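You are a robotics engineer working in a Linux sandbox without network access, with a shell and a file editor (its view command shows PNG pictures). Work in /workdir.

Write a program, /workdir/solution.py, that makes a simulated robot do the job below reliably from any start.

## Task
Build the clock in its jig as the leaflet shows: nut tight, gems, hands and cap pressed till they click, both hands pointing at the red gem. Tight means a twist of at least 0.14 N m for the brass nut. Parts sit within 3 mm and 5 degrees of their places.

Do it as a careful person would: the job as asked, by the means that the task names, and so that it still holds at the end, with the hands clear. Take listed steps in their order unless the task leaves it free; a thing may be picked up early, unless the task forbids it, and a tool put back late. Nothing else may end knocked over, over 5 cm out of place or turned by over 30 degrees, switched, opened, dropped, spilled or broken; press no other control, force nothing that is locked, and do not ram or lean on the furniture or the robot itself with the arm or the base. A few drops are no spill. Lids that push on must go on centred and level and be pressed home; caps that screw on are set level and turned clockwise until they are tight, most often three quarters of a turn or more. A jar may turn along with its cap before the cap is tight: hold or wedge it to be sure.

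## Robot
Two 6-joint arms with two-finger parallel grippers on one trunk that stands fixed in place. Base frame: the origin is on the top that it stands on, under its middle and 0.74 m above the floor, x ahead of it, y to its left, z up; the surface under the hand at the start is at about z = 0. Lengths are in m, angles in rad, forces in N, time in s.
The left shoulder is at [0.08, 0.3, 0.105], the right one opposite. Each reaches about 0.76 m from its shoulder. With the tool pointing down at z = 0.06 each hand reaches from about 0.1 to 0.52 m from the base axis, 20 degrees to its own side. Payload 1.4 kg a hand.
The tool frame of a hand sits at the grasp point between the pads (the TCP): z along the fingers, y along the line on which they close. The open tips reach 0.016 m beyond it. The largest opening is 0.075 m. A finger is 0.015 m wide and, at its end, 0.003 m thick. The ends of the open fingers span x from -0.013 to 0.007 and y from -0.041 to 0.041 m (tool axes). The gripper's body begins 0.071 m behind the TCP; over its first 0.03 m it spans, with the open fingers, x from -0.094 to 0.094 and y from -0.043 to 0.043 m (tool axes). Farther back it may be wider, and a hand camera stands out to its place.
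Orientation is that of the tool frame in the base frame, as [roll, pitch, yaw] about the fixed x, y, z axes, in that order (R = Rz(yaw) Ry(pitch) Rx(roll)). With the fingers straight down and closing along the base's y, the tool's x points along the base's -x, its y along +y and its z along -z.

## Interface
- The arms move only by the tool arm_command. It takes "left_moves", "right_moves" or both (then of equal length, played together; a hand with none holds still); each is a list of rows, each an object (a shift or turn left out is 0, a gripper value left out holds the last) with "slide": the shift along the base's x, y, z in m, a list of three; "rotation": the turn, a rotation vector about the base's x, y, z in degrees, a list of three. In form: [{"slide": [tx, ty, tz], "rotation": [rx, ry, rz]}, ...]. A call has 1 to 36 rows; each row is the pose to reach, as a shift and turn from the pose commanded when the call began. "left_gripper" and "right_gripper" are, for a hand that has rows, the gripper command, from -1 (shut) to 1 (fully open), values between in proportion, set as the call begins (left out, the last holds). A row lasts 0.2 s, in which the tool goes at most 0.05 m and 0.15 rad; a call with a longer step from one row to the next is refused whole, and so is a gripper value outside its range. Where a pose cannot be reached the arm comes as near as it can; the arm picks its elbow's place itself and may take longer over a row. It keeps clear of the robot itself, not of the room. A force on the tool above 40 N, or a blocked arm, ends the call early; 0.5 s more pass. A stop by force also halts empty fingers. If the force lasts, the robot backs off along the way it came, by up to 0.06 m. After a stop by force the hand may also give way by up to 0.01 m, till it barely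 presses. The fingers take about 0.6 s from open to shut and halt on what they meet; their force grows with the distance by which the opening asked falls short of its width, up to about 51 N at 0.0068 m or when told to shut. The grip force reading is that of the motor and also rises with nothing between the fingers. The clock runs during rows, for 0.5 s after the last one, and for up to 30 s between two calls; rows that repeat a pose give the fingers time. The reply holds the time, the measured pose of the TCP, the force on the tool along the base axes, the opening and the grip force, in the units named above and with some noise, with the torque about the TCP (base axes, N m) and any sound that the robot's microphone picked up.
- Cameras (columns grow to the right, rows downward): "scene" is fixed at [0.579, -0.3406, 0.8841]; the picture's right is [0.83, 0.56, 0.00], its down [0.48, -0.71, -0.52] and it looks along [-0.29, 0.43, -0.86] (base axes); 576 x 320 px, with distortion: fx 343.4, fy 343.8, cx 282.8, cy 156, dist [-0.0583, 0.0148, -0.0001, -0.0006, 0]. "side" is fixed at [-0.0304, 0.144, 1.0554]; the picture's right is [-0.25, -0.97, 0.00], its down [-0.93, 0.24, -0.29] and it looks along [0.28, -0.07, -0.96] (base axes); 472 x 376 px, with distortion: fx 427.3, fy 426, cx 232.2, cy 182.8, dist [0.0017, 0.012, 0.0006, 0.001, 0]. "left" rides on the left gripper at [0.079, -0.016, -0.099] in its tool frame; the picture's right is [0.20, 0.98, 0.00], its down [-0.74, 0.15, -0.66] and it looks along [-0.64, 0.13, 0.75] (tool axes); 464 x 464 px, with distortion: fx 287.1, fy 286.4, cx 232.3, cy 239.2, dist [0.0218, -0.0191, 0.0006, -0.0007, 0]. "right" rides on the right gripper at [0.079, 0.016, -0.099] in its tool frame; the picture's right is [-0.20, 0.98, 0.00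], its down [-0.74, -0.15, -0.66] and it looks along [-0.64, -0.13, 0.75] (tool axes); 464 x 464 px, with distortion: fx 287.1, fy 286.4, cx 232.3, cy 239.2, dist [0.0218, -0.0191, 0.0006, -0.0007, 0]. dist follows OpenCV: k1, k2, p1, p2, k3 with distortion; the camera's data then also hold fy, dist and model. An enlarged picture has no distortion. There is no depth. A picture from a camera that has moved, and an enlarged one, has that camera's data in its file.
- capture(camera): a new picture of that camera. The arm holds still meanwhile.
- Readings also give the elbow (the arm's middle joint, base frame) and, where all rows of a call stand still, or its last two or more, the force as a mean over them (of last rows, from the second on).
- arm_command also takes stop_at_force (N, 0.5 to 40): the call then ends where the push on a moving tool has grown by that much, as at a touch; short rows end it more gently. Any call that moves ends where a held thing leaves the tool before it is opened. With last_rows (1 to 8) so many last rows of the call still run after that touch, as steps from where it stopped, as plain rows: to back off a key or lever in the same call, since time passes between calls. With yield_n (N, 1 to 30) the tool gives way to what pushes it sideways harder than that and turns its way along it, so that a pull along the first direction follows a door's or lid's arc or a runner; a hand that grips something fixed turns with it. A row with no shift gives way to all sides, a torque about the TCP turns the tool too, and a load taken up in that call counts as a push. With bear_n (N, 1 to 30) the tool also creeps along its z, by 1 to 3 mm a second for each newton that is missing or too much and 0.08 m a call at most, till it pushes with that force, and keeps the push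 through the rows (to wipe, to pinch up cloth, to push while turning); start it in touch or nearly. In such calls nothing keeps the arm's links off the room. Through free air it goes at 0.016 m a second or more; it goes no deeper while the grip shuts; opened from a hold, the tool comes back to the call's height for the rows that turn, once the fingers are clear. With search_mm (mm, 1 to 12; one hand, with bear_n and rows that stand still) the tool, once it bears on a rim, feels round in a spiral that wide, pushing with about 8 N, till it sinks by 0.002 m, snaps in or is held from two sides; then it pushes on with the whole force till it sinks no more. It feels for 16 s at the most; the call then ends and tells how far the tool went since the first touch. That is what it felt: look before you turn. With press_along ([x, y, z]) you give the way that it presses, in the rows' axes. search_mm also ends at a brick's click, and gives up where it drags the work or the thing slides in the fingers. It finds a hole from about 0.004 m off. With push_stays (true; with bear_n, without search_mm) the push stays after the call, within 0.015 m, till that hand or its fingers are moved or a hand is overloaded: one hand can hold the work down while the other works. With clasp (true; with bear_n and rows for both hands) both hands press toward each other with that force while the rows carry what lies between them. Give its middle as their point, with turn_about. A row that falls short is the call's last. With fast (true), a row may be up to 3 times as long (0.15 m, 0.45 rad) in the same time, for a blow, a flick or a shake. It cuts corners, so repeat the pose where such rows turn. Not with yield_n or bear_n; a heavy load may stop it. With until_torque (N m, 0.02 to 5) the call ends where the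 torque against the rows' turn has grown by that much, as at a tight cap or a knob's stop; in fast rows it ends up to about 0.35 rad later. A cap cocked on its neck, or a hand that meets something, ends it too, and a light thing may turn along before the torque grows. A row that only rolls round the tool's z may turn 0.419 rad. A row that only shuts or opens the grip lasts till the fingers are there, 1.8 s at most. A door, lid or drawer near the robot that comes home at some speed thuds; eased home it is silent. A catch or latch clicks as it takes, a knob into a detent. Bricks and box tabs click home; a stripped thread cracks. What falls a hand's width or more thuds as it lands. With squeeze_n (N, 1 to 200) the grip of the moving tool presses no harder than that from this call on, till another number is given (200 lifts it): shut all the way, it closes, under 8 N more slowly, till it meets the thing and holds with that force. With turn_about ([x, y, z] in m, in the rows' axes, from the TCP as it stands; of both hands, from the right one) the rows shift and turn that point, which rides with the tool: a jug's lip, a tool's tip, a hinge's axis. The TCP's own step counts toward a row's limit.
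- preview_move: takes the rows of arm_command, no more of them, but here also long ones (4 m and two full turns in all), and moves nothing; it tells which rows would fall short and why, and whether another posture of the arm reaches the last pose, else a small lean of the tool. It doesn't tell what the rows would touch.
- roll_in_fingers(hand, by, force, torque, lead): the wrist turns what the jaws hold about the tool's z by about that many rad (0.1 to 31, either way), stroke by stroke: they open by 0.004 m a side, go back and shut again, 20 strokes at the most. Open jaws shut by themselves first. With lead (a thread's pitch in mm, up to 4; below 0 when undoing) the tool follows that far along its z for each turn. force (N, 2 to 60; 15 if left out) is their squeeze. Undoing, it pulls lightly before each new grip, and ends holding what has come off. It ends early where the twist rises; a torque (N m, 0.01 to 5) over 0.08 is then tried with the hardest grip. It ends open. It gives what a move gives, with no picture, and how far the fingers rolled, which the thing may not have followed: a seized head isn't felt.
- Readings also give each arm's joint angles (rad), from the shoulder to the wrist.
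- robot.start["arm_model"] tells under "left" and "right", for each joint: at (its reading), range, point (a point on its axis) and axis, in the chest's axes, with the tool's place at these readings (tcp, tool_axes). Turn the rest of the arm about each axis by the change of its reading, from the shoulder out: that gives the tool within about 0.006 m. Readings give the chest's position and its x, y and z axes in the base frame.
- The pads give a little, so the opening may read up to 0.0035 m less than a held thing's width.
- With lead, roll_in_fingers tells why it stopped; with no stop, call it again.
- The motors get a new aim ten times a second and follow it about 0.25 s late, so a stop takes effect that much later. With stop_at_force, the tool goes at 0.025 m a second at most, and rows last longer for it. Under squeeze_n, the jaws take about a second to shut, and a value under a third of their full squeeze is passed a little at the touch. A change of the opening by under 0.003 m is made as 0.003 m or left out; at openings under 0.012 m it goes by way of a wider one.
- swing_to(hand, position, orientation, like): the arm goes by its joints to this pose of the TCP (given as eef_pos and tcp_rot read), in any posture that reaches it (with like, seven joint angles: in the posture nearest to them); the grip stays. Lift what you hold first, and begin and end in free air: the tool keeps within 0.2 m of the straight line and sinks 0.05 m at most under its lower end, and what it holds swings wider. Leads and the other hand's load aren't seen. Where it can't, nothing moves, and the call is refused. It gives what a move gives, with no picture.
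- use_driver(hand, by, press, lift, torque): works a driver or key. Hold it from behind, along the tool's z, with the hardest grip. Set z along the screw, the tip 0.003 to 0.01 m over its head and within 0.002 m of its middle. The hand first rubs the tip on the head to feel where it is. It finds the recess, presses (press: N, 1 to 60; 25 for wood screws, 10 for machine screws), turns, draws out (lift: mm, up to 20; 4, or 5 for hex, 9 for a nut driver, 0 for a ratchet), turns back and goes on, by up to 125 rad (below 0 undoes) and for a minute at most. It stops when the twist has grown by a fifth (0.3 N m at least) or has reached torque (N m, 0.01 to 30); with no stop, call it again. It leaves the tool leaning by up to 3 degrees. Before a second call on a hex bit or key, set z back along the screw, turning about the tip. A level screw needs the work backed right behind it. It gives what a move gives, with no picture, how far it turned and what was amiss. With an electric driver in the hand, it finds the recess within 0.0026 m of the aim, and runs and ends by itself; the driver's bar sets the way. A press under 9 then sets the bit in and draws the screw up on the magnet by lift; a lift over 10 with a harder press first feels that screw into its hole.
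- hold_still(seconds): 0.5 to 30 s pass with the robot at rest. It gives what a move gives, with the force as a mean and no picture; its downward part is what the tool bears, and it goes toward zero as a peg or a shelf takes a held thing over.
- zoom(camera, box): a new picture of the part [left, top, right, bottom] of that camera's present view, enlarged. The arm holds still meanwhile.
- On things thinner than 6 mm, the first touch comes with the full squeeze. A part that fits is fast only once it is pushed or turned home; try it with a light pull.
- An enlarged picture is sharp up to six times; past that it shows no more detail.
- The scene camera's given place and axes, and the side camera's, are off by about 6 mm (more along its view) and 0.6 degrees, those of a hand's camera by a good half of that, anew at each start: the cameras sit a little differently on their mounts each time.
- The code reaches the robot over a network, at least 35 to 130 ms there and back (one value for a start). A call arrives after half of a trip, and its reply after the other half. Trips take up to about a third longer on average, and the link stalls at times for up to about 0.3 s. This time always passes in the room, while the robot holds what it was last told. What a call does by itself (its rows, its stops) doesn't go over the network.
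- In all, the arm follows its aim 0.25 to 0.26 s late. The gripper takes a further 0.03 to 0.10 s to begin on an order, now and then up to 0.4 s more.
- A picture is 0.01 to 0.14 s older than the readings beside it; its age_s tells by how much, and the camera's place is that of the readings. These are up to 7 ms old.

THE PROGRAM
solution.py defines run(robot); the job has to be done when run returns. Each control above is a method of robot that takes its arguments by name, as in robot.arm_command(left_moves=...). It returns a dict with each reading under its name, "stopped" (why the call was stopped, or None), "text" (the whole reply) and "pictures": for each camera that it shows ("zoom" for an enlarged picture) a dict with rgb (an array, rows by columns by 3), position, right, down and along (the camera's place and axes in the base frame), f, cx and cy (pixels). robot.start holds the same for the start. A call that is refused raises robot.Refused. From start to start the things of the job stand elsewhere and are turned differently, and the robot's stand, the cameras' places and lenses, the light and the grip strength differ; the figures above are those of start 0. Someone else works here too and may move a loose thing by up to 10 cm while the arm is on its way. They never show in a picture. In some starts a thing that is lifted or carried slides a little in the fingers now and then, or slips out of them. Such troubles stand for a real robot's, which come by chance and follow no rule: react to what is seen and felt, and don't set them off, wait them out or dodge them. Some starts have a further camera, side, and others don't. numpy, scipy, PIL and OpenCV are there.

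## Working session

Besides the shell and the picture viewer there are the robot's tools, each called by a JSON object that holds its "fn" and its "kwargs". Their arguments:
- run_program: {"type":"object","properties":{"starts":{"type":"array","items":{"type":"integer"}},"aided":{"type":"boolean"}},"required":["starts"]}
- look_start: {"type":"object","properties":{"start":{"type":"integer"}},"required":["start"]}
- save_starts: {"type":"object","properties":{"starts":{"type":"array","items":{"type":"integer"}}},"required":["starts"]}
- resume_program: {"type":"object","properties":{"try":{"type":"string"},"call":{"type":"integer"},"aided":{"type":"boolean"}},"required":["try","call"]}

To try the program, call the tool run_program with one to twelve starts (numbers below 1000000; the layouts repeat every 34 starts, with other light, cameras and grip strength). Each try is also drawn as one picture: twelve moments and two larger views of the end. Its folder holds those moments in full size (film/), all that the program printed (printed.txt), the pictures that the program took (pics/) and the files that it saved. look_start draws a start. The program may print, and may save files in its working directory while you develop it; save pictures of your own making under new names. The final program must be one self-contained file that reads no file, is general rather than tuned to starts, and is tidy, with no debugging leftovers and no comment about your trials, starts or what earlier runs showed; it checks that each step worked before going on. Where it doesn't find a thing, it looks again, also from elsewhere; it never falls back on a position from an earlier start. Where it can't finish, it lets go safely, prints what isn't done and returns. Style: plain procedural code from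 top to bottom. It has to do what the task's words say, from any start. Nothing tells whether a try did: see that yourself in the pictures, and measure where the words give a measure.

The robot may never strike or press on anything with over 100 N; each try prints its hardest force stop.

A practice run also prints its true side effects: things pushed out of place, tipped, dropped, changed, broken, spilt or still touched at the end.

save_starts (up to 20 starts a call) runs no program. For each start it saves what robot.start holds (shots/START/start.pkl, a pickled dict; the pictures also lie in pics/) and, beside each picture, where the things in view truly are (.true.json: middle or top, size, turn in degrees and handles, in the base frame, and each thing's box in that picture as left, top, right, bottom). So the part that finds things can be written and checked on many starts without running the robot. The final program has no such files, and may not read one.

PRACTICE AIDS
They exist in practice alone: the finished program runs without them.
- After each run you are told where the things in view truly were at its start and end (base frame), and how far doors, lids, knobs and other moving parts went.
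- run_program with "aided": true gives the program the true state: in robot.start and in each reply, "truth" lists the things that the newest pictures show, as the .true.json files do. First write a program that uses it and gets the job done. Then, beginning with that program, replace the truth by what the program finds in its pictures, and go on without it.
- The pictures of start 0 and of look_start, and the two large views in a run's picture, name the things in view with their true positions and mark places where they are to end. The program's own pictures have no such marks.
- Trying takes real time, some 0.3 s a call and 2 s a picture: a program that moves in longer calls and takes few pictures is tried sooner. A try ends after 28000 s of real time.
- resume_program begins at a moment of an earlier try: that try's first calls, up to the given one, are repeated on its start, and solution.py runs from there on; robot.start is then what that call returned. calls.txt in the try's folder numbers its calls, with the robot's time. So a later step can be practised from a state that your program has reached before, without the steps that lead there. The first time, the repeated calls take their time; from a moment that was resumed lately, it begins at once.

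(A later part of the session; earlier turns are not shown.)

```bash
cd /workdir && ls && wc -l src/* && cat mk.sh none.py
```

```text
__pycache__
a1.py
a2.py
a3.py
a4.py
a5.py
a6.py
a7.py
a8.py
blob.py
c1.py
c2.py
cam0.py
cov.py
d1.py
d2.py
dev.py
ed.py
exp.py
exp1.py
f1.py
f2.py
f3.py
f4.py
f5.py
f6.py
f7.py
g1.py
g2.py
g3.py
g4.py
g5.py
g6.py
guard.py
h1.py
h2.py
i1.py
i10.py
i2.py
i3.py
i4.py
i5.py
i6.py
i7.py
i8.py
i9.py
j1.py
j2.py
k1.py
k2.py
k3.py
k4.py
k5.py
k6.py
k7.py
k8.py
lg.sh
lib0.py
lint.py
log.txt
m1.py
m2.py
mk.sh
mont.py
none.py
p1.py
p2.py
p3.py
p4.py
p5.py
p6.py
pics
plot.py
q1.py
q2.pkl
q2.py
q3.py
q4.npy
q4.py
q5.py
q6.py
q7.py
q8.py
r1.pkl
r1.py
r2.py
r3.py
replay.py
res.py
runs
s1.py
s2.py
sc.npy
sc.py
sc2.npy
sc2.py
shapefit.py
shots
solution.py
src
src_031
src_old
start0
t1.py
t2.py
t3.py
t4.py
t5.py
t6.py
t7.py
tab.py
tab2.py
v
vis.py
    90 src/10_geometry.py
    40 src/15_shapes.py
    46 src/16_parts.py
   137 src/20_arm.py
   305 src/30_vision.py
    66 src/35_table.py
   142 src/37_moving.py
   110 src/40_survey.py
   176 src/45_small.py
    86 src/50_search.py
   158 src/60_plan.py
   236 src/70_handle.py
   269 src/72_install.py
   176 src/75_dial.py
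    55 src/80_nut.py
    69 src/90_job.py
  2161 total
#!/bin/bash
# mk.sh [experiment]: concatenates the sources into solution.py
cd /workdir
if [ -n "$1" ]; then cat src/*.py dev.py "$@" > solution.py; else cat src/*.py > solution.py; fi
python3 -m py_compile solution.py
```

```bash
cd /workdir && cat src/10_geometry* src/15_shapes* src/16_parts* src/20_arm*
```

```text
"""Builds the sunflower clock of the leaflet with two arms and the cameras on their hands."""
from types import SimpleNamespace as Record

import cv2
import numpy as np
from scipy.optimize import least_squares
from scipy.spatial import ConvexHull
from scipy.spatial.transform import Rotation

MM = 0.001
DEG = np.pi / 180
UP = np.array([0.0, 0.0, 1.0])
HANDS = ("left", "right")


class Trouble(Exception):
    """A step did not work."""


# ---------------------------------------------------------------- poses (4 x 4 matrices)

def unit(v):
    return v / np.maximum(np.linalg.norm(v, axis=-1, keepdims=True), 1e-12)


def wrap(angle):
    return (angle + np.pi) % (2 * np.pi) - np.pi


def pose(rotation=None, position=(0, 0, 0)):
    T = np.eye(4)
    if rotation is not None:
        T[:3, :3] = rotation
    T[:3, 3] = position
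    return T


def turn(vector):
    return cv2.Rodrigues(np.asarray(vector, float))[0]


def turn_of(rotation):
    return Rotation.from_matrix(rotation).as_rotvec()


def turn_onto(a, b):
    """The smallest rotation that takes direction a to direction b."""
    axis = np.cross(a, b)
    return turn(unit(axis) * np.arctan2(np.linalg.norm(axis), np.dot(a, b)))


def level(position, yaw=0.0):
    return pose(turn(UP * yaw), position)


def yaw_of(T):
    return np.arctan2(T[1, 0], T[0, 0])


def tilt_of(T):
    return np.arccos(np.clip(T[2, 2], -1, 1))


def inverse(T):
    return pose(T[:3, :3].T, -T[:3, :3].T @ T[:3, 3])


def placed(T, points):
    return np.asarray(points, float) @ T[:3, :3].T + T[:3, 3]


def shifted(T, shift):
    return pose(T[:3, :3], T[:3, 3] + shift)


def nudged(T, x):
    """T turned about its own origin by x[:3] and shifted by x[3:], in the outer axes."""
    return pose(turn(x[:3]) @ T[:3, :3], T[:3, 3] + x[3:6])


def difference(A, B):
    """The turn and shift that take B to A."""
    return np.r_[turn_of(A[:3, :3] @ B[:3, :3].T), A[:3, 3] - B[:3, 3]]


def circle(radius, z=0.0, count=24):
    a = np.arange(count) * 2 * np.pi / count
    return np.c_[radius * np.cos(a), radius * np.sin(a), np.full(count, z)]




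# ---------------------------------------------------------------- shapes: lists of convex solids and flat marks, in mm

def solid(colour, points):
    points = np.asarray(points, float) * MM
    planes = ConvexHull(points).equations
    return Record(colour=colour, points=points, planes=planes[np.unique(planes.round(5), axis=0, return_index=True)[1]])


def mark(colour, outline, z):
    """A flat patch that faces up. Its outline runs anticlockwise."""
    return Record(colour=colour, points=np.c_[np.asarray(outline)[:, :2], np.full(len(outline), z)] * MM, planes=None)


def lathe(colour, *rings, at=(0, 0)):
    return solid(colour, np.concatenate([circle(radius, z, 32) + [*at, 0] for radius, z in rings]))


def spot(colour, radius, z, at=(0, 0)):
    return mark(colour, circle(radius) + [*at, 0], z)


def oblong(x0, x1, y0, y1, corner=0.0):
    middles = ((x1 - corner, y1 - corner), (x0 + corner, y1 - corner), (x0 + corner, y0 + corner), (x1 - corner, y0 + corner))
    return np.array([(x + corner * np.cos(a), y + corner * np.sin(a)) for i, (x, y) in enumerate(middles)
                     for a in (i + np.linspace(0, 1, 5 if corner else 1)) * np.pi / 2])


def prism(colour, outline, bottom, top):
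    return solid(colour, [(x, y, z) for z in (bottom, top) for x, y in outline])


def mosaic(colour, inside, z, cell=2.8):
    """The patch of the dial's tiles whose middles pass the test inside(radius, angle)."""
    x, y = np.meshgrid(*2 * [(np.arange(68) - 33.5) * cell])
    tiles = np.kron(inside(np.hypot(x, y), np.arctan2(y, x)), np.ones((6, 6))).astype(np.uint8)
    outline = max(cv2.findContours(tiles, cv2.RETR_EXTERNAL, cv2.CHAIN_APPROX_SIMPLE)[0], key=len)[::-1, 0]
    return mark(colour, (np.round((outline + 0.5) / 6) - 34) * cell, z)


def gripper_shape(gap):
    """The two finger tips, the two finger roots and the body, in the tool frame."""
    def section(z, x0, x1, y0, y1):
        return [(x, gap / 2 / MM + y, z) for x in (x0, x1) for y in (y0, y1)]
    knee = section(-11.3, -28, 7, 0.65, 7.7)
    parts = (section(16, -6, 6.5, 0, 3) + knee, knee + section(-58, 7.5, 7.6, 3.9, 27) + section(-35, -53.6, -53, 3.4, 13) + section(-58, -53.6, -53, 3.4, 13))
    return [solid("black", np.array(part) * [1, side, 1]) for part in parts for side in (1, -1)] + [prism(None, oblong(-94, 8, -72, 72), -100, -56)]


def gem_shape(colour):
    return [lathe("brass", (1.3, -4), (2.5, -2), (2.4, 0)), lathe("brass", (7.4, 0), (8, 0.6), (8, 8)),
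            lathe(colour, (7.5, 8), (6.5, 10.7), (4, 13.2))]


def hand_shape(colour, bore, *half_blade):
    return [lathe(colour, (7, 0), (7, 8)), prism(colour, [*half_blade, *[(x, -y) for x, y in half_blade]], 1.3, 3.2), spot(None, bore, 8)]


BASE_TOP, TRAY_TOP, BOARD_TOP, PEDESTAL_TOP = np.array([40, 12, 8, 30]) * MM
GEM_RING, PEG_RADIUS, DIAL_RADIUS = np.array([76, 50, 95]) * MM
TRAY_HOLES = [(x, y, 12) for x in (-40, 0, 40) for y in (-60, -20, 20, 60)]
HALF_POCKET = [(24.5, 27.5), (8, 27.5), (8, 47.7), (-20, 47.7), (-20, 27.5), (-36.6, 27.5)]

SHAPES = {
    "base": [prism("pine", oblong(-94, 94, -94, 94), 4, 14), prism("oak", oblong(-75, 75, -75, 75, 12), 14, 39.3),
             mark(None, oblong(-75, 75, -75, 75, 12), 40), mark(None, HALF_POCKET + [(x, -y) for x, y in HALF_POCKET[::-1]], 39.5),
             lathe("brass", (2.2, 40), (2.2, 43), (1.2, 44.5), at=(50, 0)),
             *[prism(None, oblong(76, 91.6, -38, 38) @ turn(UP * k * np.pi / 2)[:2, :2], 14, 25) for k in range(4)]],
    "tray": [prism("pine", oblong(-60, 60, -80, 80, 4), 0, 12), *[spot(None, 2.8, z, (x, y)) for x, y, z in TRAY_HOLES]],
    "board": [prism("pine", oblong(-56, 56, -111, 111), 0, 8)],
    "movement": [prism(None, oblong(-36, 24, -27, 27, 2.6), 0, 16), mark("label", oblong(-32.2, -20, -23.1, 23.1), 16.1),
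                 lathe("brass", (4, 16), (4, 33), (3, 34)), lathe("steel", (2.5, 34), (2.5, 41.3), (1.8, 42)), lathe("steel", (1.25, 42), (1.25, 54.5))],
    "dial": [lathe(None, (95, 0), (95, 3.8)), mosaic("white", lambda r, a: r < 87.3, 4), mosaic("navy", lambda r, a: r < 64.4, 4),
             mosaic("yellow", lambda r, a: r < 47 + 10.5 * np.abs(np.sin(6 * a)) ** 1.5, 4),
             mosaic("orange", lambda r, a: r < 29.75 + 11.25 * np.abs(np.cos(6 * a)) ** 0.7, 4), mosaic("brown", lambda r, a: r < 19.4, 4)],
    "rubber washer": [lathe("rubber", (12, 0), (12, 4)), spot(None, 4.6, 4)],
    "steel washer": [lathe(None, (11, 0), (11, 1.8)), spot("steel", 11, 2), spot(None, 4.85, 2)],
    "nut": [lathe("brass", (10.3, 0), (10.9, 0.6), (10.9, 7.4), (10.3, 8)), spot(None, 4.85, 8)],
    "hour hand": hand_shape("black", 3.4, (6, 2.6), (27.7, 5.7), (42.5, 0.1)),
    "minute hand": hand_shape("pale", 1.3, (6, 2.6), (41, 4), (62.5, 0.1)),
    "cap": [lathe("brass", (6.5, 0), (6.5, 8)), lathe("purple", (5.85, 8), (4.95, 10.2), (3.15, 12))],
    **{colour + " gem": gem_shape(colour) for colour in ("red", "blue", "green", "pink")},
    "gem": gem_shape(None),
    "pedestal": [lathe(None, (46, 0), (46, 30))],
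}


# ---------------------------------------------------------------- the arms

ARM_BASE = {"left": np.array([0.06, 0.3, 0.0]), "right": np.array([0.06, -0.3, 0.0])}
SHOULDER_OUT, SHOULDER_UP = 0.02, 0.105
LINKS, FOREARM_RISE = np.array([0.2640, 0.2522, 0.0740]), 1.8110
WRIST_IN_TOOL = np.array([-0.044, 0.0, -0.1663])
FINGERS_DOWN = np.diag([-1.0, 1.0, -1.0])
JOINT_LOW = np.array([-2.5, -1.536, 0.035, -1.536, -1.536, -2.059])
JOINT_HIGH = np.array([2.5, 2.059, 3.054, 1.536, 1.536, 2.059])
FULL_GAP = 0.075

robot = None
reading = {}
read_pose = {}
arm_error = {hand: np.zeros(12) for hand in HANDS}  # of the six joints, then the turn and shift of the arm's foot
trim = {hand: 0.0 for hand in HANDS}  # how much higher the tool is than that says, where it stands now
opening = {hand: FULL_GAP for hand in HANDS}
sounds = []


def partner(hand):
    return HANDS[1 - HANDS.index(hand)]


def forward(q):
    """The tool's pose from the arm's foot. q: bearing, shoulder, elbow, wrist pitch, swing, roll."""
    rises = np.array([np.pi / 2 - q[1], FOREARM_RISE - q[1] - q[2], np.pi / 2 - q[1] - q[2] - q[3]])
    out, up = SHOULDER_OUT + LINKS @ np.cos(rises), SHOULDER_UP + LINKS @ np.sin(rises)
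    R = turn(UP * q[0]) @ turn([0, q[1] + q[2] + q[3] - np.pi, 0]) @ turn([q[4], 0, 0]) @ turn(UP * q[5]) @ FINGERS_DOWN
    return pose(R, [out * np.cos(q[0]), out * np.sin(q[0]), up] - R @ WRIST_IN_TOOL)


def backward(T):
    """The joint angles for a pose from the arm's foot, and the room left before the elbow is nearly straight."""
    upper, fore, link = LINKS
    wrist = placed(T, WRIST_IN_TOOL)
    bearing = np.arctan2(wrist[1], wrist[0])
    R = turn(-UP * bearing) @ T[:3, :3] @ FINGERS_DOWN
    pitch, swing, roll = np.arctan2(R[0, 2], R[2, 2]), -np.arcsin(np.clip(R[1, 2], -1, 1)), np.arctan2(R[1, 0], R[1, 1])
    out = np.hypot(wrist[0], wrist[1]) - SHOULDER_OUT + link * np.sin(pitch)
    up = wrist[2] - SHOULDER_UP + link * np.cos(pitch)
    span = np.hypot(out, up)
    at_shoulder = np.arccos(np.clip((upper ** 2 + span ** 2 - fore ** 2) / (2 * upper * span), -1, 1))
    at_wrist = np.arccos(np.clip((fore ** 2 + span ** 2 - upper ** 2) / (2 * fore * span), -1, 1))
    shoulder = np.pi / 2 - np.arctan2(up, out) - at_shoulder
    elbow = FOREARM_RISE - np.pi / 2 + at_shoulder + at_wrist
    stretch = at_shoulder + at_wrist - 0.3 - 10 * max(span - upper - fore, 0)
    return np.array([bearing, shoulder, elbow, pitch + np.pi - shoulder - elbow, swing, roll]), stretch


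def foot_of(hand, error):
    return nudged(pose(None, ARM_BASE[hand]), error[6:])


def pose_at(hand, q):
    """Where the tool truly is when the motors stand at q."""
    return shifted(foot_of(hand, arm_error[hand]) @ forward(q + arm_error[hand][:6]), trim[hand] * UP)


def joints_for(hand, T):
    """The motor angles that put the tool at T, and the room left to their limits (below 0: out of reach)."""
    q, stretch = backward(inverse(foot_of(hand, arm_error[hand])) @ shifted(T, -trim[hand] * UP))
    q -= arm_error[hand][:6]
    return q, min(np.min(q - JOINT_LOW), np.min(JOINT_HIGH - q), stretch)


def motor_angles(hand, read):
    return backward(shifted(read, -ARM_BASE[hand]))[0]


def as_read(hand, T):
    return shifted(forward(joints_for(hand, T)[0]), ARM_BASE[hand])


def take_readings(reply):
    reading.update({key: value for key, value in reply.items() if key.startswith(HANDS)})
    for hand in HANDS:
        if hand + "_eef_pos" in reply:
            read_pose[hand] = pose(Rotation.from_euler("xyz", reply[hand + "_tcp_rot"]).as_matrix(), reply[hand + "_eef_pos"])


def tool(hand):
    return pose_at(hand, motor_angles(hand, read_pose[hand]))


def hand_turn(heading, lean=0.0, side=0.0):
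    """Fingers down with the camera looking along heading, then leaned ahead and aside."""
    return turn(UP * heading) @ turn([side, 0, 0]) @ turn([0, -lean, 0]) @ FINGERS_DOWN


def call(control, **arguments):
    try:
        reply = getattr(robot, control)(**arguments)
    except robot.Refused as refusal:
        raise Trouble(f"{control} was refused: {refusal}")
    take_readings(reply)
    sounds.append(str(reply.get("heard")))
    return reply


def as_rows(steps):
    return [{"rotation": (np.asarray(s[:3]) / DEG).tolist(), "slide": np.asarray(s[3:], float).tolist()} for s in steps]


def command(hand, steps, gap=None, **options):
    """One arm_command. Each step is a turn and a shift from the present pose."""
    if gap is not None:
        opening[hand] = gap
        options[hand + "_gripper"] = float(np.clip(2 * gap / FULL_GAP - 1, -1, 1))
    reply = call("arm_command", **{hand + "_moves": as_rows(steps)}, **options)
    if reply["stopped"] and not options.keys() & {"bear_n", "until_torque", "stop_at_force"}:
        raise Trouble(reply["stopped"])
    return reply


def between(A, B, stride, twist):
    """Poses on the straight way from A to B, A left out."""
    d = difference(B, A)
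    count = int(np.ceil(max(np.linalg.norm(d[3:]) / stride, np.linalg.norm(d[:3]) / twist, 1)))
    return [nudged(A, d * (i + 1) / count) for i in range(count)]


def follow(hand, poses, stride=0.04, rest=2, **options):
    """Takes the tool through these true poses."""
    way = [read_pose[hand]]
    for T in poses:
        way += between(way[-1], as_read(hand, T), stride, 0.38 if options.get("fast") else 0.13)
    way += way[-1:] * rest
    for first in range(0, len(way) - 1, 36):
        reply = command(hand, [difference(T, way[first]) for T in way[first + 1:first + 37]], **options)
        if reply["stopped"]:
            break
    return reply
```

```bash
cd /workdir && cat src/30_vision* src/35_table*
```

```text
# ---------------------------------------------------------------- pictures

# Hue and its spread in degrees; saturation where it starts, is full, and ends; brightness from and to (the table's is 1).
COLOURS = {
    "red": (358, 13, 0.40, 0.65, 2, 0.2, 9), "pink": (340, 15, 0.12, 0.32, 0.7, 0.45, 9),
    "blue": (222, 18, 0.20, 0.50, 2, 0.15, 9), "green": (135, 30, 0.15, 0.45, 2, 0.1, 9),
    "purple": (282, 26, 0.15, 0.42, 2, 0.15, 9), "label": (108, 16, 0.30, 0.55, 2, 0.35, 9),
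    "rubber": (5, 11, 0.45, 0.70, 2, 0.3, 9), "brass": (40, 14, 0.22, 0.82, 2, 0.15, 9),
    "steel": (0, 999, -1, 0, 0.27, 0.3, 9), "black": (0, 999, -1, 0, 0.4, 0, 0.55), "white": (0, 999, -1, 0, 0.22, 0.85, 9),
    "pine": (35, 10, 0.18, 0.32, 0.55, 0.4, 9), "oak": (29, 8, 0.40, 0.56, 0.78, 0.25, 9),
    "navy": (228, 25, 0.15, 0.40, 2, 0.1, 1.3), "yellow": (56, 14, 0.22, 0.50, 2, 0.4, 9),
    "orange": (29, 13, 0.30, 0.58, 2, 0.6, 9), "brown": (20, 13, 0.30, 0.55, 2, 0.1, 1.0),
}

mount_given = {}
mount_error = {hand: np.zeros(6) for hand in HANDS}
table_colour = {}


def camera_pose(picture):
    axes = np.array([picture["right"], picture["down"], picture["along"]], float).T
    return pose(Rotation.from_matrix(axes).as_matrix(), picture["position"])


def mount(hand):
    return nudged(np.eye(4), mount_error[hand]) @ mount_given[hand]


def view_of(camera, picture):
    view = Record(camera=camera, raw=picture["rgb"].astype(np.float32), given=camera_pose(picture),
                  K=np.array([[picture["f"], 0, picture["cx"]], [0, picture.get("fy", picture["f"]), picture["cy"]], [0, 0, 1]]),
                  dist=np.array(picture.get("dist", np.zeros(5)), float), gap=reading.get(camera + "_finger_gap"))
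    return refreshed(view)


def refreshed(view):
    """Applies what is known by now of the arm, the camera's mount and its colour cast."""
    view.rgb = view.raw / table_colour.get(view.camera, np.float32(130))
    view.T, view.gripper = view.given, []
    if view.camera in HANDS:
        view.q = motor_angles(view.camera, view.given @ inverse(mount_given[view.camera]))
        view.tool = pose_at(view.camera, view.q)
        view.T = view.tool @ mount(view.camera)
        view.gripper = gripper_shape(view.gap)
    view.eye = view.T[:3, 3]
    return view


def project(view, points):
    local = (np.asarray(points, float) - view.eye) @ view.T[:3, :3]
    flat = local[..., :2] / np.maximum(local[..., 2:], 1e-3)
    x, y = flat[..., 0], flat[..., 1]
    k1, k2, p1, p2 = view.dist[:4]
    r2 = np.minimum(x * x + y * y, 2.0)
    grow = 1 + k1 * r2 + k2 * r2 * r2
    bent = np.stack([x * grow + 2 * p1 * x * y + p2 * (r2 + 2 * x * x), y * grow + 2 * p2 * x * y + p1 * (r2 + 2 * y * y)], -1)
    return bent * view.K.diagonal()[:2] + view.K[:2, 2]


def on_plane(view, pixels, z):
    flat = cv2.undistortPoints(np.asarray(pixels, float).reshape(-1, 1, 2), view.K, view.dist).reshape(-1, 2)
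    rays = np.c_[flat, np.ones(len(flat))] @ view.T[:3, :3].T
    return view.eye + rays * ((z - view.eye[2]) / np.minimum(rays[:, 2:], -1e-3))


def pixel_size(view, point):
    return max((point - view.eye) @ view.T[:3, 2], 0.02) / view.K[0, 0]


def sample(view, pixels):
    pixels = pixels.astype(np.float32)
    return cv2.remap(view.rgb, pixels[..., 0], pixels[..., 1], cv2.INTER_LINEAR, borderMode=cv2.BORDER_REPLICATE)


def standing_out(tone, window):
    """From 0 to 1: how far each pixel rises over its surroundings in the window."""
    tone = tone.astype(np.float32)
    return np.clip((tone - cv2.morphologyEx(tone, cv2.MORPH_OPEN, np.ones(window, np.uint8)) - 0.08) / 0.25, 0, 1)


def likeness(rgb, colour, window=(1, 99)):
    """From 0 to 1: how well each pixel has this colour. Pale and black also have to stand out within the window."""
    if colour == "pale":
        return standing_out(np.log(rgb.min(-1) + 0.05), window)
    hue, spread, faint, full, vivid, dark, bright = COLOURS[colour]
    h, s, v = np.moveaxis(cv2.cvtColor(np.ascontiguousarray(rgb, np.float32), cv2.COLOR_RGB2HSV), -1, 0)
    v = np.log(np.maximum(v, 0.01))
    margins = [(spread - np.abs((h - hue + 180) % 360 - 180)) / 6, (s - faint) / (full - faint) - 0.5, (vivid - s) / 0.12,
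               (v - float(np.log(dark + 0.002))) / 0.5, (float(np.log(bright)) - v) / 0.5]
    return np.clip(np.min(margins, axis=0) + 0.5, 0, 1) * (standing_out(-v, window) if colour == "black" else 1)


def contrast(rgb, colour):
    """From 0 to 1: how much paler, or else darker, each pixel is than those right round it. Soft shadows don't count."""
    tone = np.log(rgb.min(-1) + 0.05) if colour == "pale" else -np.log(rgb.max(-1) + 0.05)
    return np.clip(0.5 + (tone - cv2.GaussianBlur(tone, (0, 0), 4)) / 0.15, 0, 1)


def blocked(eye, points, solids, margin=0.0, reach=1.0):
    """Which of the lines of sight from the eye to the points meet one of the solids."""
    hit = np.zeros(len(points), bool)
    for piece in solids:
        if piece.planes is not None:
            rate = (points - eye) @ piece.planes[:, :3].T + 1e-15
            crossing = (margin - piece.planes[:, 3] - piece.planes[:, :3] @ eye) / rate
            hit |= np.where(rate < 0, crossing, 0).max(1) < np.minimum(np.where(rate > 0, crossing, 9).min(1), reach)
    return hit


def in_sight(view, points, margin=0.7 * MM):
    pixels = project(view, points)
    seen = np.all((pixels > 2) & (pixels < np.array(view.rgb.shape[1::-1]) - 3), axis=1)
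    if view.gripper:
        back = inverse(view.tool)
        seen[seen] = ~blocked(placed(back, view.eye), placed(back, points[seen]), view.gripper, margin)
    return seen


# ---------------------------------------------------------------- fitting a shape to a picture

def outline_of(view, shape, T, count=300):
    """Points on the edges of the shape that face the camera, with their outward normals in the picture and colours."""
    eye = placed(inverse(T), view.eye)
    loops = []
    for piece in shape:
        corners = piece.points
        if piece.planes is not None:
            corners = corners[cv2.convexHull(project(view, placed(T, corners)).astype(np.float32), clockwise=True, returnPoints=False)[:, 0]]
        elif eye[2] < corners[0, 2]:
            continue
        corners = np.r_[corners, corners[:1]]
        loops.append((piece, corners, np.r_[0, np.cumsum(np.linalg.norm(np.diff(corners, axis=0), axis=1))]))
    spacing = max(sum(way[-1] for _, _, way in loops) / count, 1.5 * pixel_size(view, T[:3, 3]))
    points, normals, colours = [], [], []
    for piece, corners, way in loops:
        at = np.arange(min(spacing, way[-1]) / 2, way[-1], spacing)
        here, ahead = (np.stack([np.interp(s, way, c) for c in corners.T], 1) for s in (at, at + 0.01 * MM))
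        others = [other for other in shape if other is not piece]
        free = ~blocked(eye, here, others, -0.1 * MM)
        if piece.colour:
            free &= ~blocked(eye, here, [other for other in others if other.colour == piece.colour and piece.planes is not None], 0.1 * MM, 9)
        along = unit(project(view, placed(T, ahead[free])) - project(view, placed(T, here[free])))
        points.append(placed(T, here[free]))
        normals.append(along[:, ::-1] * [-1, 1])
        colours += [piece.colour or ""] * free.sum()
    return np.concatenate(points), np.concatenate(normals), np.array(colours)


def grid(reach, step):
    """Shifts within reach along each axis."""
    axes = [np.arange(-np.floor(r / step + 0.01), np.floor(r / step + 0.01) + 1) * step for r in reach]
    return np.stack(np.meshgrid(*axes), -1).reshape(-1, 3)


def open_pixels(view):
    """1 where the picture shows something other than the gripper."""
    mask = np.ones(view.rgb.shape[:2], np.uint8)
    for piece in view.gripper:
        cv2.fillConvexPoly(mask, cv2.convexHull(project(view, placed(view.tool, piece.points)).round().astype(np.int32)), 0)
    return cv2.erode(mask, np.ones((5, 5), np.uint8))


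def match(view, shape, starts, shifts, step, count=120, rate=likeness):
    """Tries each start with each shift. For each start: how well the colours fill the outline, and the best pose."""
    width = max(0.7 * step / pixel_size(view, starts[0][:3, 3]), 1.0)
    visible = open_pixels(view).astype(np.float32)
    maps = {colour: cv2.GaussianBlur(rate(view.rgb, colour), (0, 0), 0.5 * width) for colour in {piece.colour for piece in shape} - {None}}
    found = []
    for T in starts:
        points, normals, colours = outline_of(view, shape, T, count)
        total, seen = 0.0, 0.0
        for colour in set(colours) - {""}:
            pixels = project(view, points[colours == colour] + shifts[:, None]).astype(np.float32)
            across = (normals[colours == colour] * width).astype(np.float32)
            inner, outer, shown = (cv2.remap(image, at, None, cv2.INTER_LINEAR) for image, at in
                                   ((maps[colour], pixels - across), (maps[colour], pixels + across), (visible, pixels)))
            total, seen = total + np.sum((inner - outer) * shown, axis=1), seen + shown.sum(1)
        score = total / np.maximum(seen, 0.6 * np.sum(colours != ""))
        found.append((score.max(), shifted(T, shifts[score.argmax()])))
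    return sorted(found, key=lambda entry: -entry[0])


def seek_edges(view, pixels, normals, colours, reach):
    """How far along each normal the picture's edge lies, within reach, and from 0 to 1 how clear it is."""
    step = max(reach / 8, 0.5)
    half, side = max(int(round(0.9 / step)), 1), 6
    offsets = np.arange(-int(reach / step) - 1 - side, int(reach / step) + 2 + side) * step
    lines = pixels[:, None] + normals[:, None] * offsets[:, None]
    rgb = np.mean([sample(view, lines + k * step * normals[:, None, ::-1] * [-1, 1]) for k in (-1, 0, 1)], axis=0)
    tone = np.log(rgb + 0.12)
    tone -= 0.6 * tone.mean(-1, keepdims=True)
    score = np.linalg.norm(np.roll(tone, half, 1) - np.roll(tone, -half, 1), axis=-1)[:, side:-side]
    weight = np.full(score.shape, 0.7)
    for colour in set(colours) - {""}:
        like = likeness(rgb[colours == colour], colour)
        fall = np.mean([np.roll(like, k, 1) - np.roll(like, -k, 1) for k in range(half, side + 1)], axis=0)[:, side:-side]
        weight[colours == colour] = np.clip(0.15 + 1.7 * fall, 0.02, 1)
    offsets, rows = offsets[side:-side], np.arange(len(score))
    peaks = (score[:, 1:-1] >= score[:, :-2]) & (score[:, 1:-1] >= score[:, 2:])
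    strength = (score / (score + 0.08) * weight)[:, 1:-1] * peaks
    best = np.argmax(strength * np.exp(-0.7 * (offsets[1:-1] / reach) ** 2), axis=1)
    before, peak, after = (score[rows, best + i] for i in range(3))
    fraction = np.clip(0.5 * (after - before) / (2 * peak - before - after + 1e-9), -0.5, 0.5)
    return offsets[best + 1] + fraction * step, np.clip(1.6 * strength[rows, best], 0, 1)


def fit(views, shape, start, slack, reach, axes=np.eye(3), count=300, expected=None, size_doubt=0.0):
    """Moves the shape from start till its edges lie on those in the views.

    slack: how far (rad and m, about and along the axes) it may lie from the expected pose, or else from start.
    reach: how far edges are sought at first. The result's quality runs from 0 to 1.
    """
    prior = np.eye(8)  # the last two unknowns are how much blur swells all outlines, and how much larger the thing looks than it is
    prior[:6, :6] = np.kron(np.eye(2), axes.T) / np.asarray(slack)[:, None]
    T = start
    for scale in (1, 1, 0.6, 0.4, 0.25, 0.15, 0.1, 0.1):
        rows, misses, weights, spans = [], [], [], []
        for view in views:
            points, normals, colours = outline_of(view, shape, T, count)
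            seen = in_sight(view, points)
            if seen.sum() < 8:
                continue
            points, normals, colours = points[seen], normals[seen], colours[seen]
            pixels = project(view, points)
            size = pixel_size(view, T[:3, 3])
            span = max(scale * reach / size, 1.5, 0.6 * MM / size)
            miss, clear = seek_edges(view, pixels, normals, colours, span)
            slope = np.stack([np.sum((project(view, points + 1e-5 * e) - pixels) * normals, 1) for e in np.eye(3)], 1) / 1e-5
            noise = max(0.7, 0.12 * MM / size)
            arms = points - T[:3, 3]
            swell = np.full(len(slope), max(0.2, 0.1 * MM / size))
            rows.append(np.c_[np.cross(arms, slope), slope, swell, size_doubt * np.sum(arms * slope, axis=1)] / noise)
            misses.append(miss / noise)
            weights.append(clear)
            spans.append(np.full(len(miss), span / noise))
        if not rows:
            return Record(T=start, quality=0.0, knowledge=np.zeros((6, 6)))
        rows, misses, weights, spans = (np.concatenate(part) for part in (rows, misses, weights, spans))
        move, pull = np.zeros(8), prior.T @ prior @ np.r_[difference(start if expected is None else expected, T), 0, 0]
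        for _ in range(4):
            trust = weights / (1 + ((misses - rows @ move) / (0.35 * spans)) ** 2)
            knowledge = rows.T @ (rows * trust[:, None])
            move = np.linalg.solve(knowledge + prior.T @ prior, rows.T @ (trust * misses) + pull)
        T = nudged(T, move)
    return Record(T=T, quality=float(np.mean(trust)), knowledge=knowledge[:6, :6])


# ---------------------------------------------------------------- calibration

fixes = []


def find_fingers(views):
    """Sets the camera's place on its hand by where the finger tips show."""
    shifts = []
    for view in views:
        tips, T, bare = view.gripper[:2], view.tool, Record(**{**vars(view), "gripper": []})
        start = match(bare, tips, [T], grid([0.010, 0.010, 0.020], 2 * MM) @ view.T[:3, :3].T, 2 * MM)[0][1]
        found = fit([bare], tips, start, [1e-4] * 3 + [0.01] * 3, 2.5 * MM)
        if found.quality > 0.45:
            shifts.append((inverse(found.T) @ T)[:3, 3])
    if not shifts:
        raise Trouble(f"the {views[0].camera} camera does not show the fingers")
    mount_error[views[0].camera][3:] += np.median(shifts, axis=0)


def add_fix(view, thing, found):
    """Keeps where a view showed a thing that lies level at a known height."""
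    spread = [0.2 * DEG] * 3 + [1 * MM + 0.003 * np.linalg.norm(found.T[:3, 3] - view.eye)] * 3
    covariance = 6 * np.linalg.inv(found.knowledge + np.eye(6)) + np.diag(spread) ** 2
    fixes.append(Record(hand=view.camera, q=view.q, thing=thing,
                        seen=inverse(view.T) @ found.T, weight=np.linalg.inv(np.linalg.cholesky(covariance))))


def calibrate():
    """Finds the errors of the arms and the tilts of their cameras with which all fixes agree, and where the things then lie."""
    seen = list({id(fix.thing): fix.thing for fix in fixes}.values())
    index = {id(thing): 30 + 3 * i for i, thing in enumerate(seen)}
    likely = np.tile(np.r_[[2.5 * DEG] * 6, [0.8 * DEG] * 2, 0.1 * DEG, [4 * MM] * 3, [0.3 * DEG] * 3], 2)

    def place(x, thing):
        i = index[id(thing)]
        return level([x[i], x[i + 1], thing.T[2, 3]], x[i + 2])

    def misses(x):
        errors = {hand: x[15 * i:15 * i + 15] for i, hand in enumerate(HANDS)}
        feet = {hand: foot_of(hand, errors[hand][:12]) for hand in HANDS}
        mounts = {hand: pose(turn(errors[hand][12:]), mount_error[hand][3:]) @ mount_given[hand] for hand in HANDS}
        shown = np.array([feet[fix.hand] @ forward(fix.q + errors[fix.hand][:6]) @ mounts[fix.hand] @ fix.seen for fix in fixes])
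        meant = np.array([place(x, fix.thing) for fix in fixes])
        apart = np.c_[turn_of(shown[:, :3, :3] @ meant[:, :3, :3].transpose(0, 2, 1)), (shown - meant)[:, :3, 3]]
        return np.concatenate([x[:30] / likely] + [fix.weight @ d for fix, d in zip(fixes, apart)])

    if not fixes:
        return
    x = np.concatenate([np.r_[arm_error[hand], mount_error[hand][:3]] for hand in HANDS] + [[*thing.T[:2, 3], yaw_of(thing.T)] for thing in seen])
    for loss in ("soft_l1", "cauchy"):
        x = least_squares(misses, x, loss=loss, f_scale=2.0, x_scale=0.01, max_nfev=15, ftol=1e-4).x
    for i, hand in enumerate(HANDS):
        arm_error[hand], mount_error[hand][:3] = x[15 * i:15 * i + 12], x[15 * i + 12:15 * i + 15]
    for thing in seen:
        thing.T = place(x, thing)
    return misses(x)[30:].reshape(-1, 6)


# ---------------------------------------------------------------- what lies on the table, as a map of heights

MAP_CORNER, MAP_CELLS = np.array([-0.2, -0.9]), (1100, 1800)
POSTS = [(-32, 81), (-32, 31), (-32, -19), (-32, -69), (28, 86), (28, -14)]
ROBOT_FEET = [lathe(None, (52, 0), (52, 30)), lathe(None, (35, 0), (35, 400)),
              *[piece for y in (300, -300) for piece in (prism(None, oblong(20, 100, y - 102, y + 102), 0, 5), lathe(None, (48, 0), (48, 400), at=(60, y)))]]
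# What stands with a thing without being part of its shape. The leaflet leans behind the jig, the lantern kit stands to its right.
AROUND = {
    "base": [prism(None, oblong(-14, 14, -116, 116), 0, 8),
             *[prism(None, oblong(185 + 0.3 * z, 400, -190, 290), 0, z + 20) for z in range(0, 300, 20)],
             prism(None, oblong(-80, 400, -900, -437), 0, 18), prism(None, oblong(-70, 400, -900, -451), 0, 135), prism(None, oblong(110, 400, -900, -451), 0, 175)],
    "board": [lathe(None, (6, 8), (6, 18), at=at) for at in POSTS],
}

things = []


def all_of(kind):
    return [thing for thing in things if thing.kind == kind]


def loose(*kinds):
    return [thing for thing in things if thing.kind in kinds and not thing.fixed]


def all_but(thing):
    return [rest for rest in things if rest is not thing]


def the(kind):
    if not all_of(kind):
        raise Trouble(f"the {kind} was not found")
    return all_of(kind)[0]


def note(kind, T):
    things.append(Record(kind=kind, T=T, fixed=False, tried=[], laid=0))
    return things[-1]


def forget(thing):
    things[:] = all_but(thing)


def cells(points):
    return np.clip(np.round((np.asarray(points)[..., :2] - MAP_CORNER) / MM), 0, np.array(MAP_CELLS) - 1).astype(np.int32)


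def height_map(among, widen=0.0):
    """The greatest height over each square mm, with every outline widened."""
    bodies = [piece.points for piece in ROBOT_FEET] + [
        placed(thing.T, piece.points) for thing in among for piece in SHAPES[thing.kind] + AROUND.get(thing.kind, []) if piece.planes is not None]
    heights = np.zeros(MAP_CELLS, np.float32)
    for points in sorted(bodies, key=lambda points: points[:, 2].max()):
        outline = cv2.convexHull(cells(points)[:, ::-1].copy())
        cv2.fillConvexPoly(heights, outline, points[:, 2].max())
        if widen:
            cv2.polylines(heights, [outline], True, points[:, 2].max(), int(2 * widen / MM))
    return heights


def height_at(heights, points):
    at = cells(points)
    return heights[at[..., 0], at[..., 1]]
```

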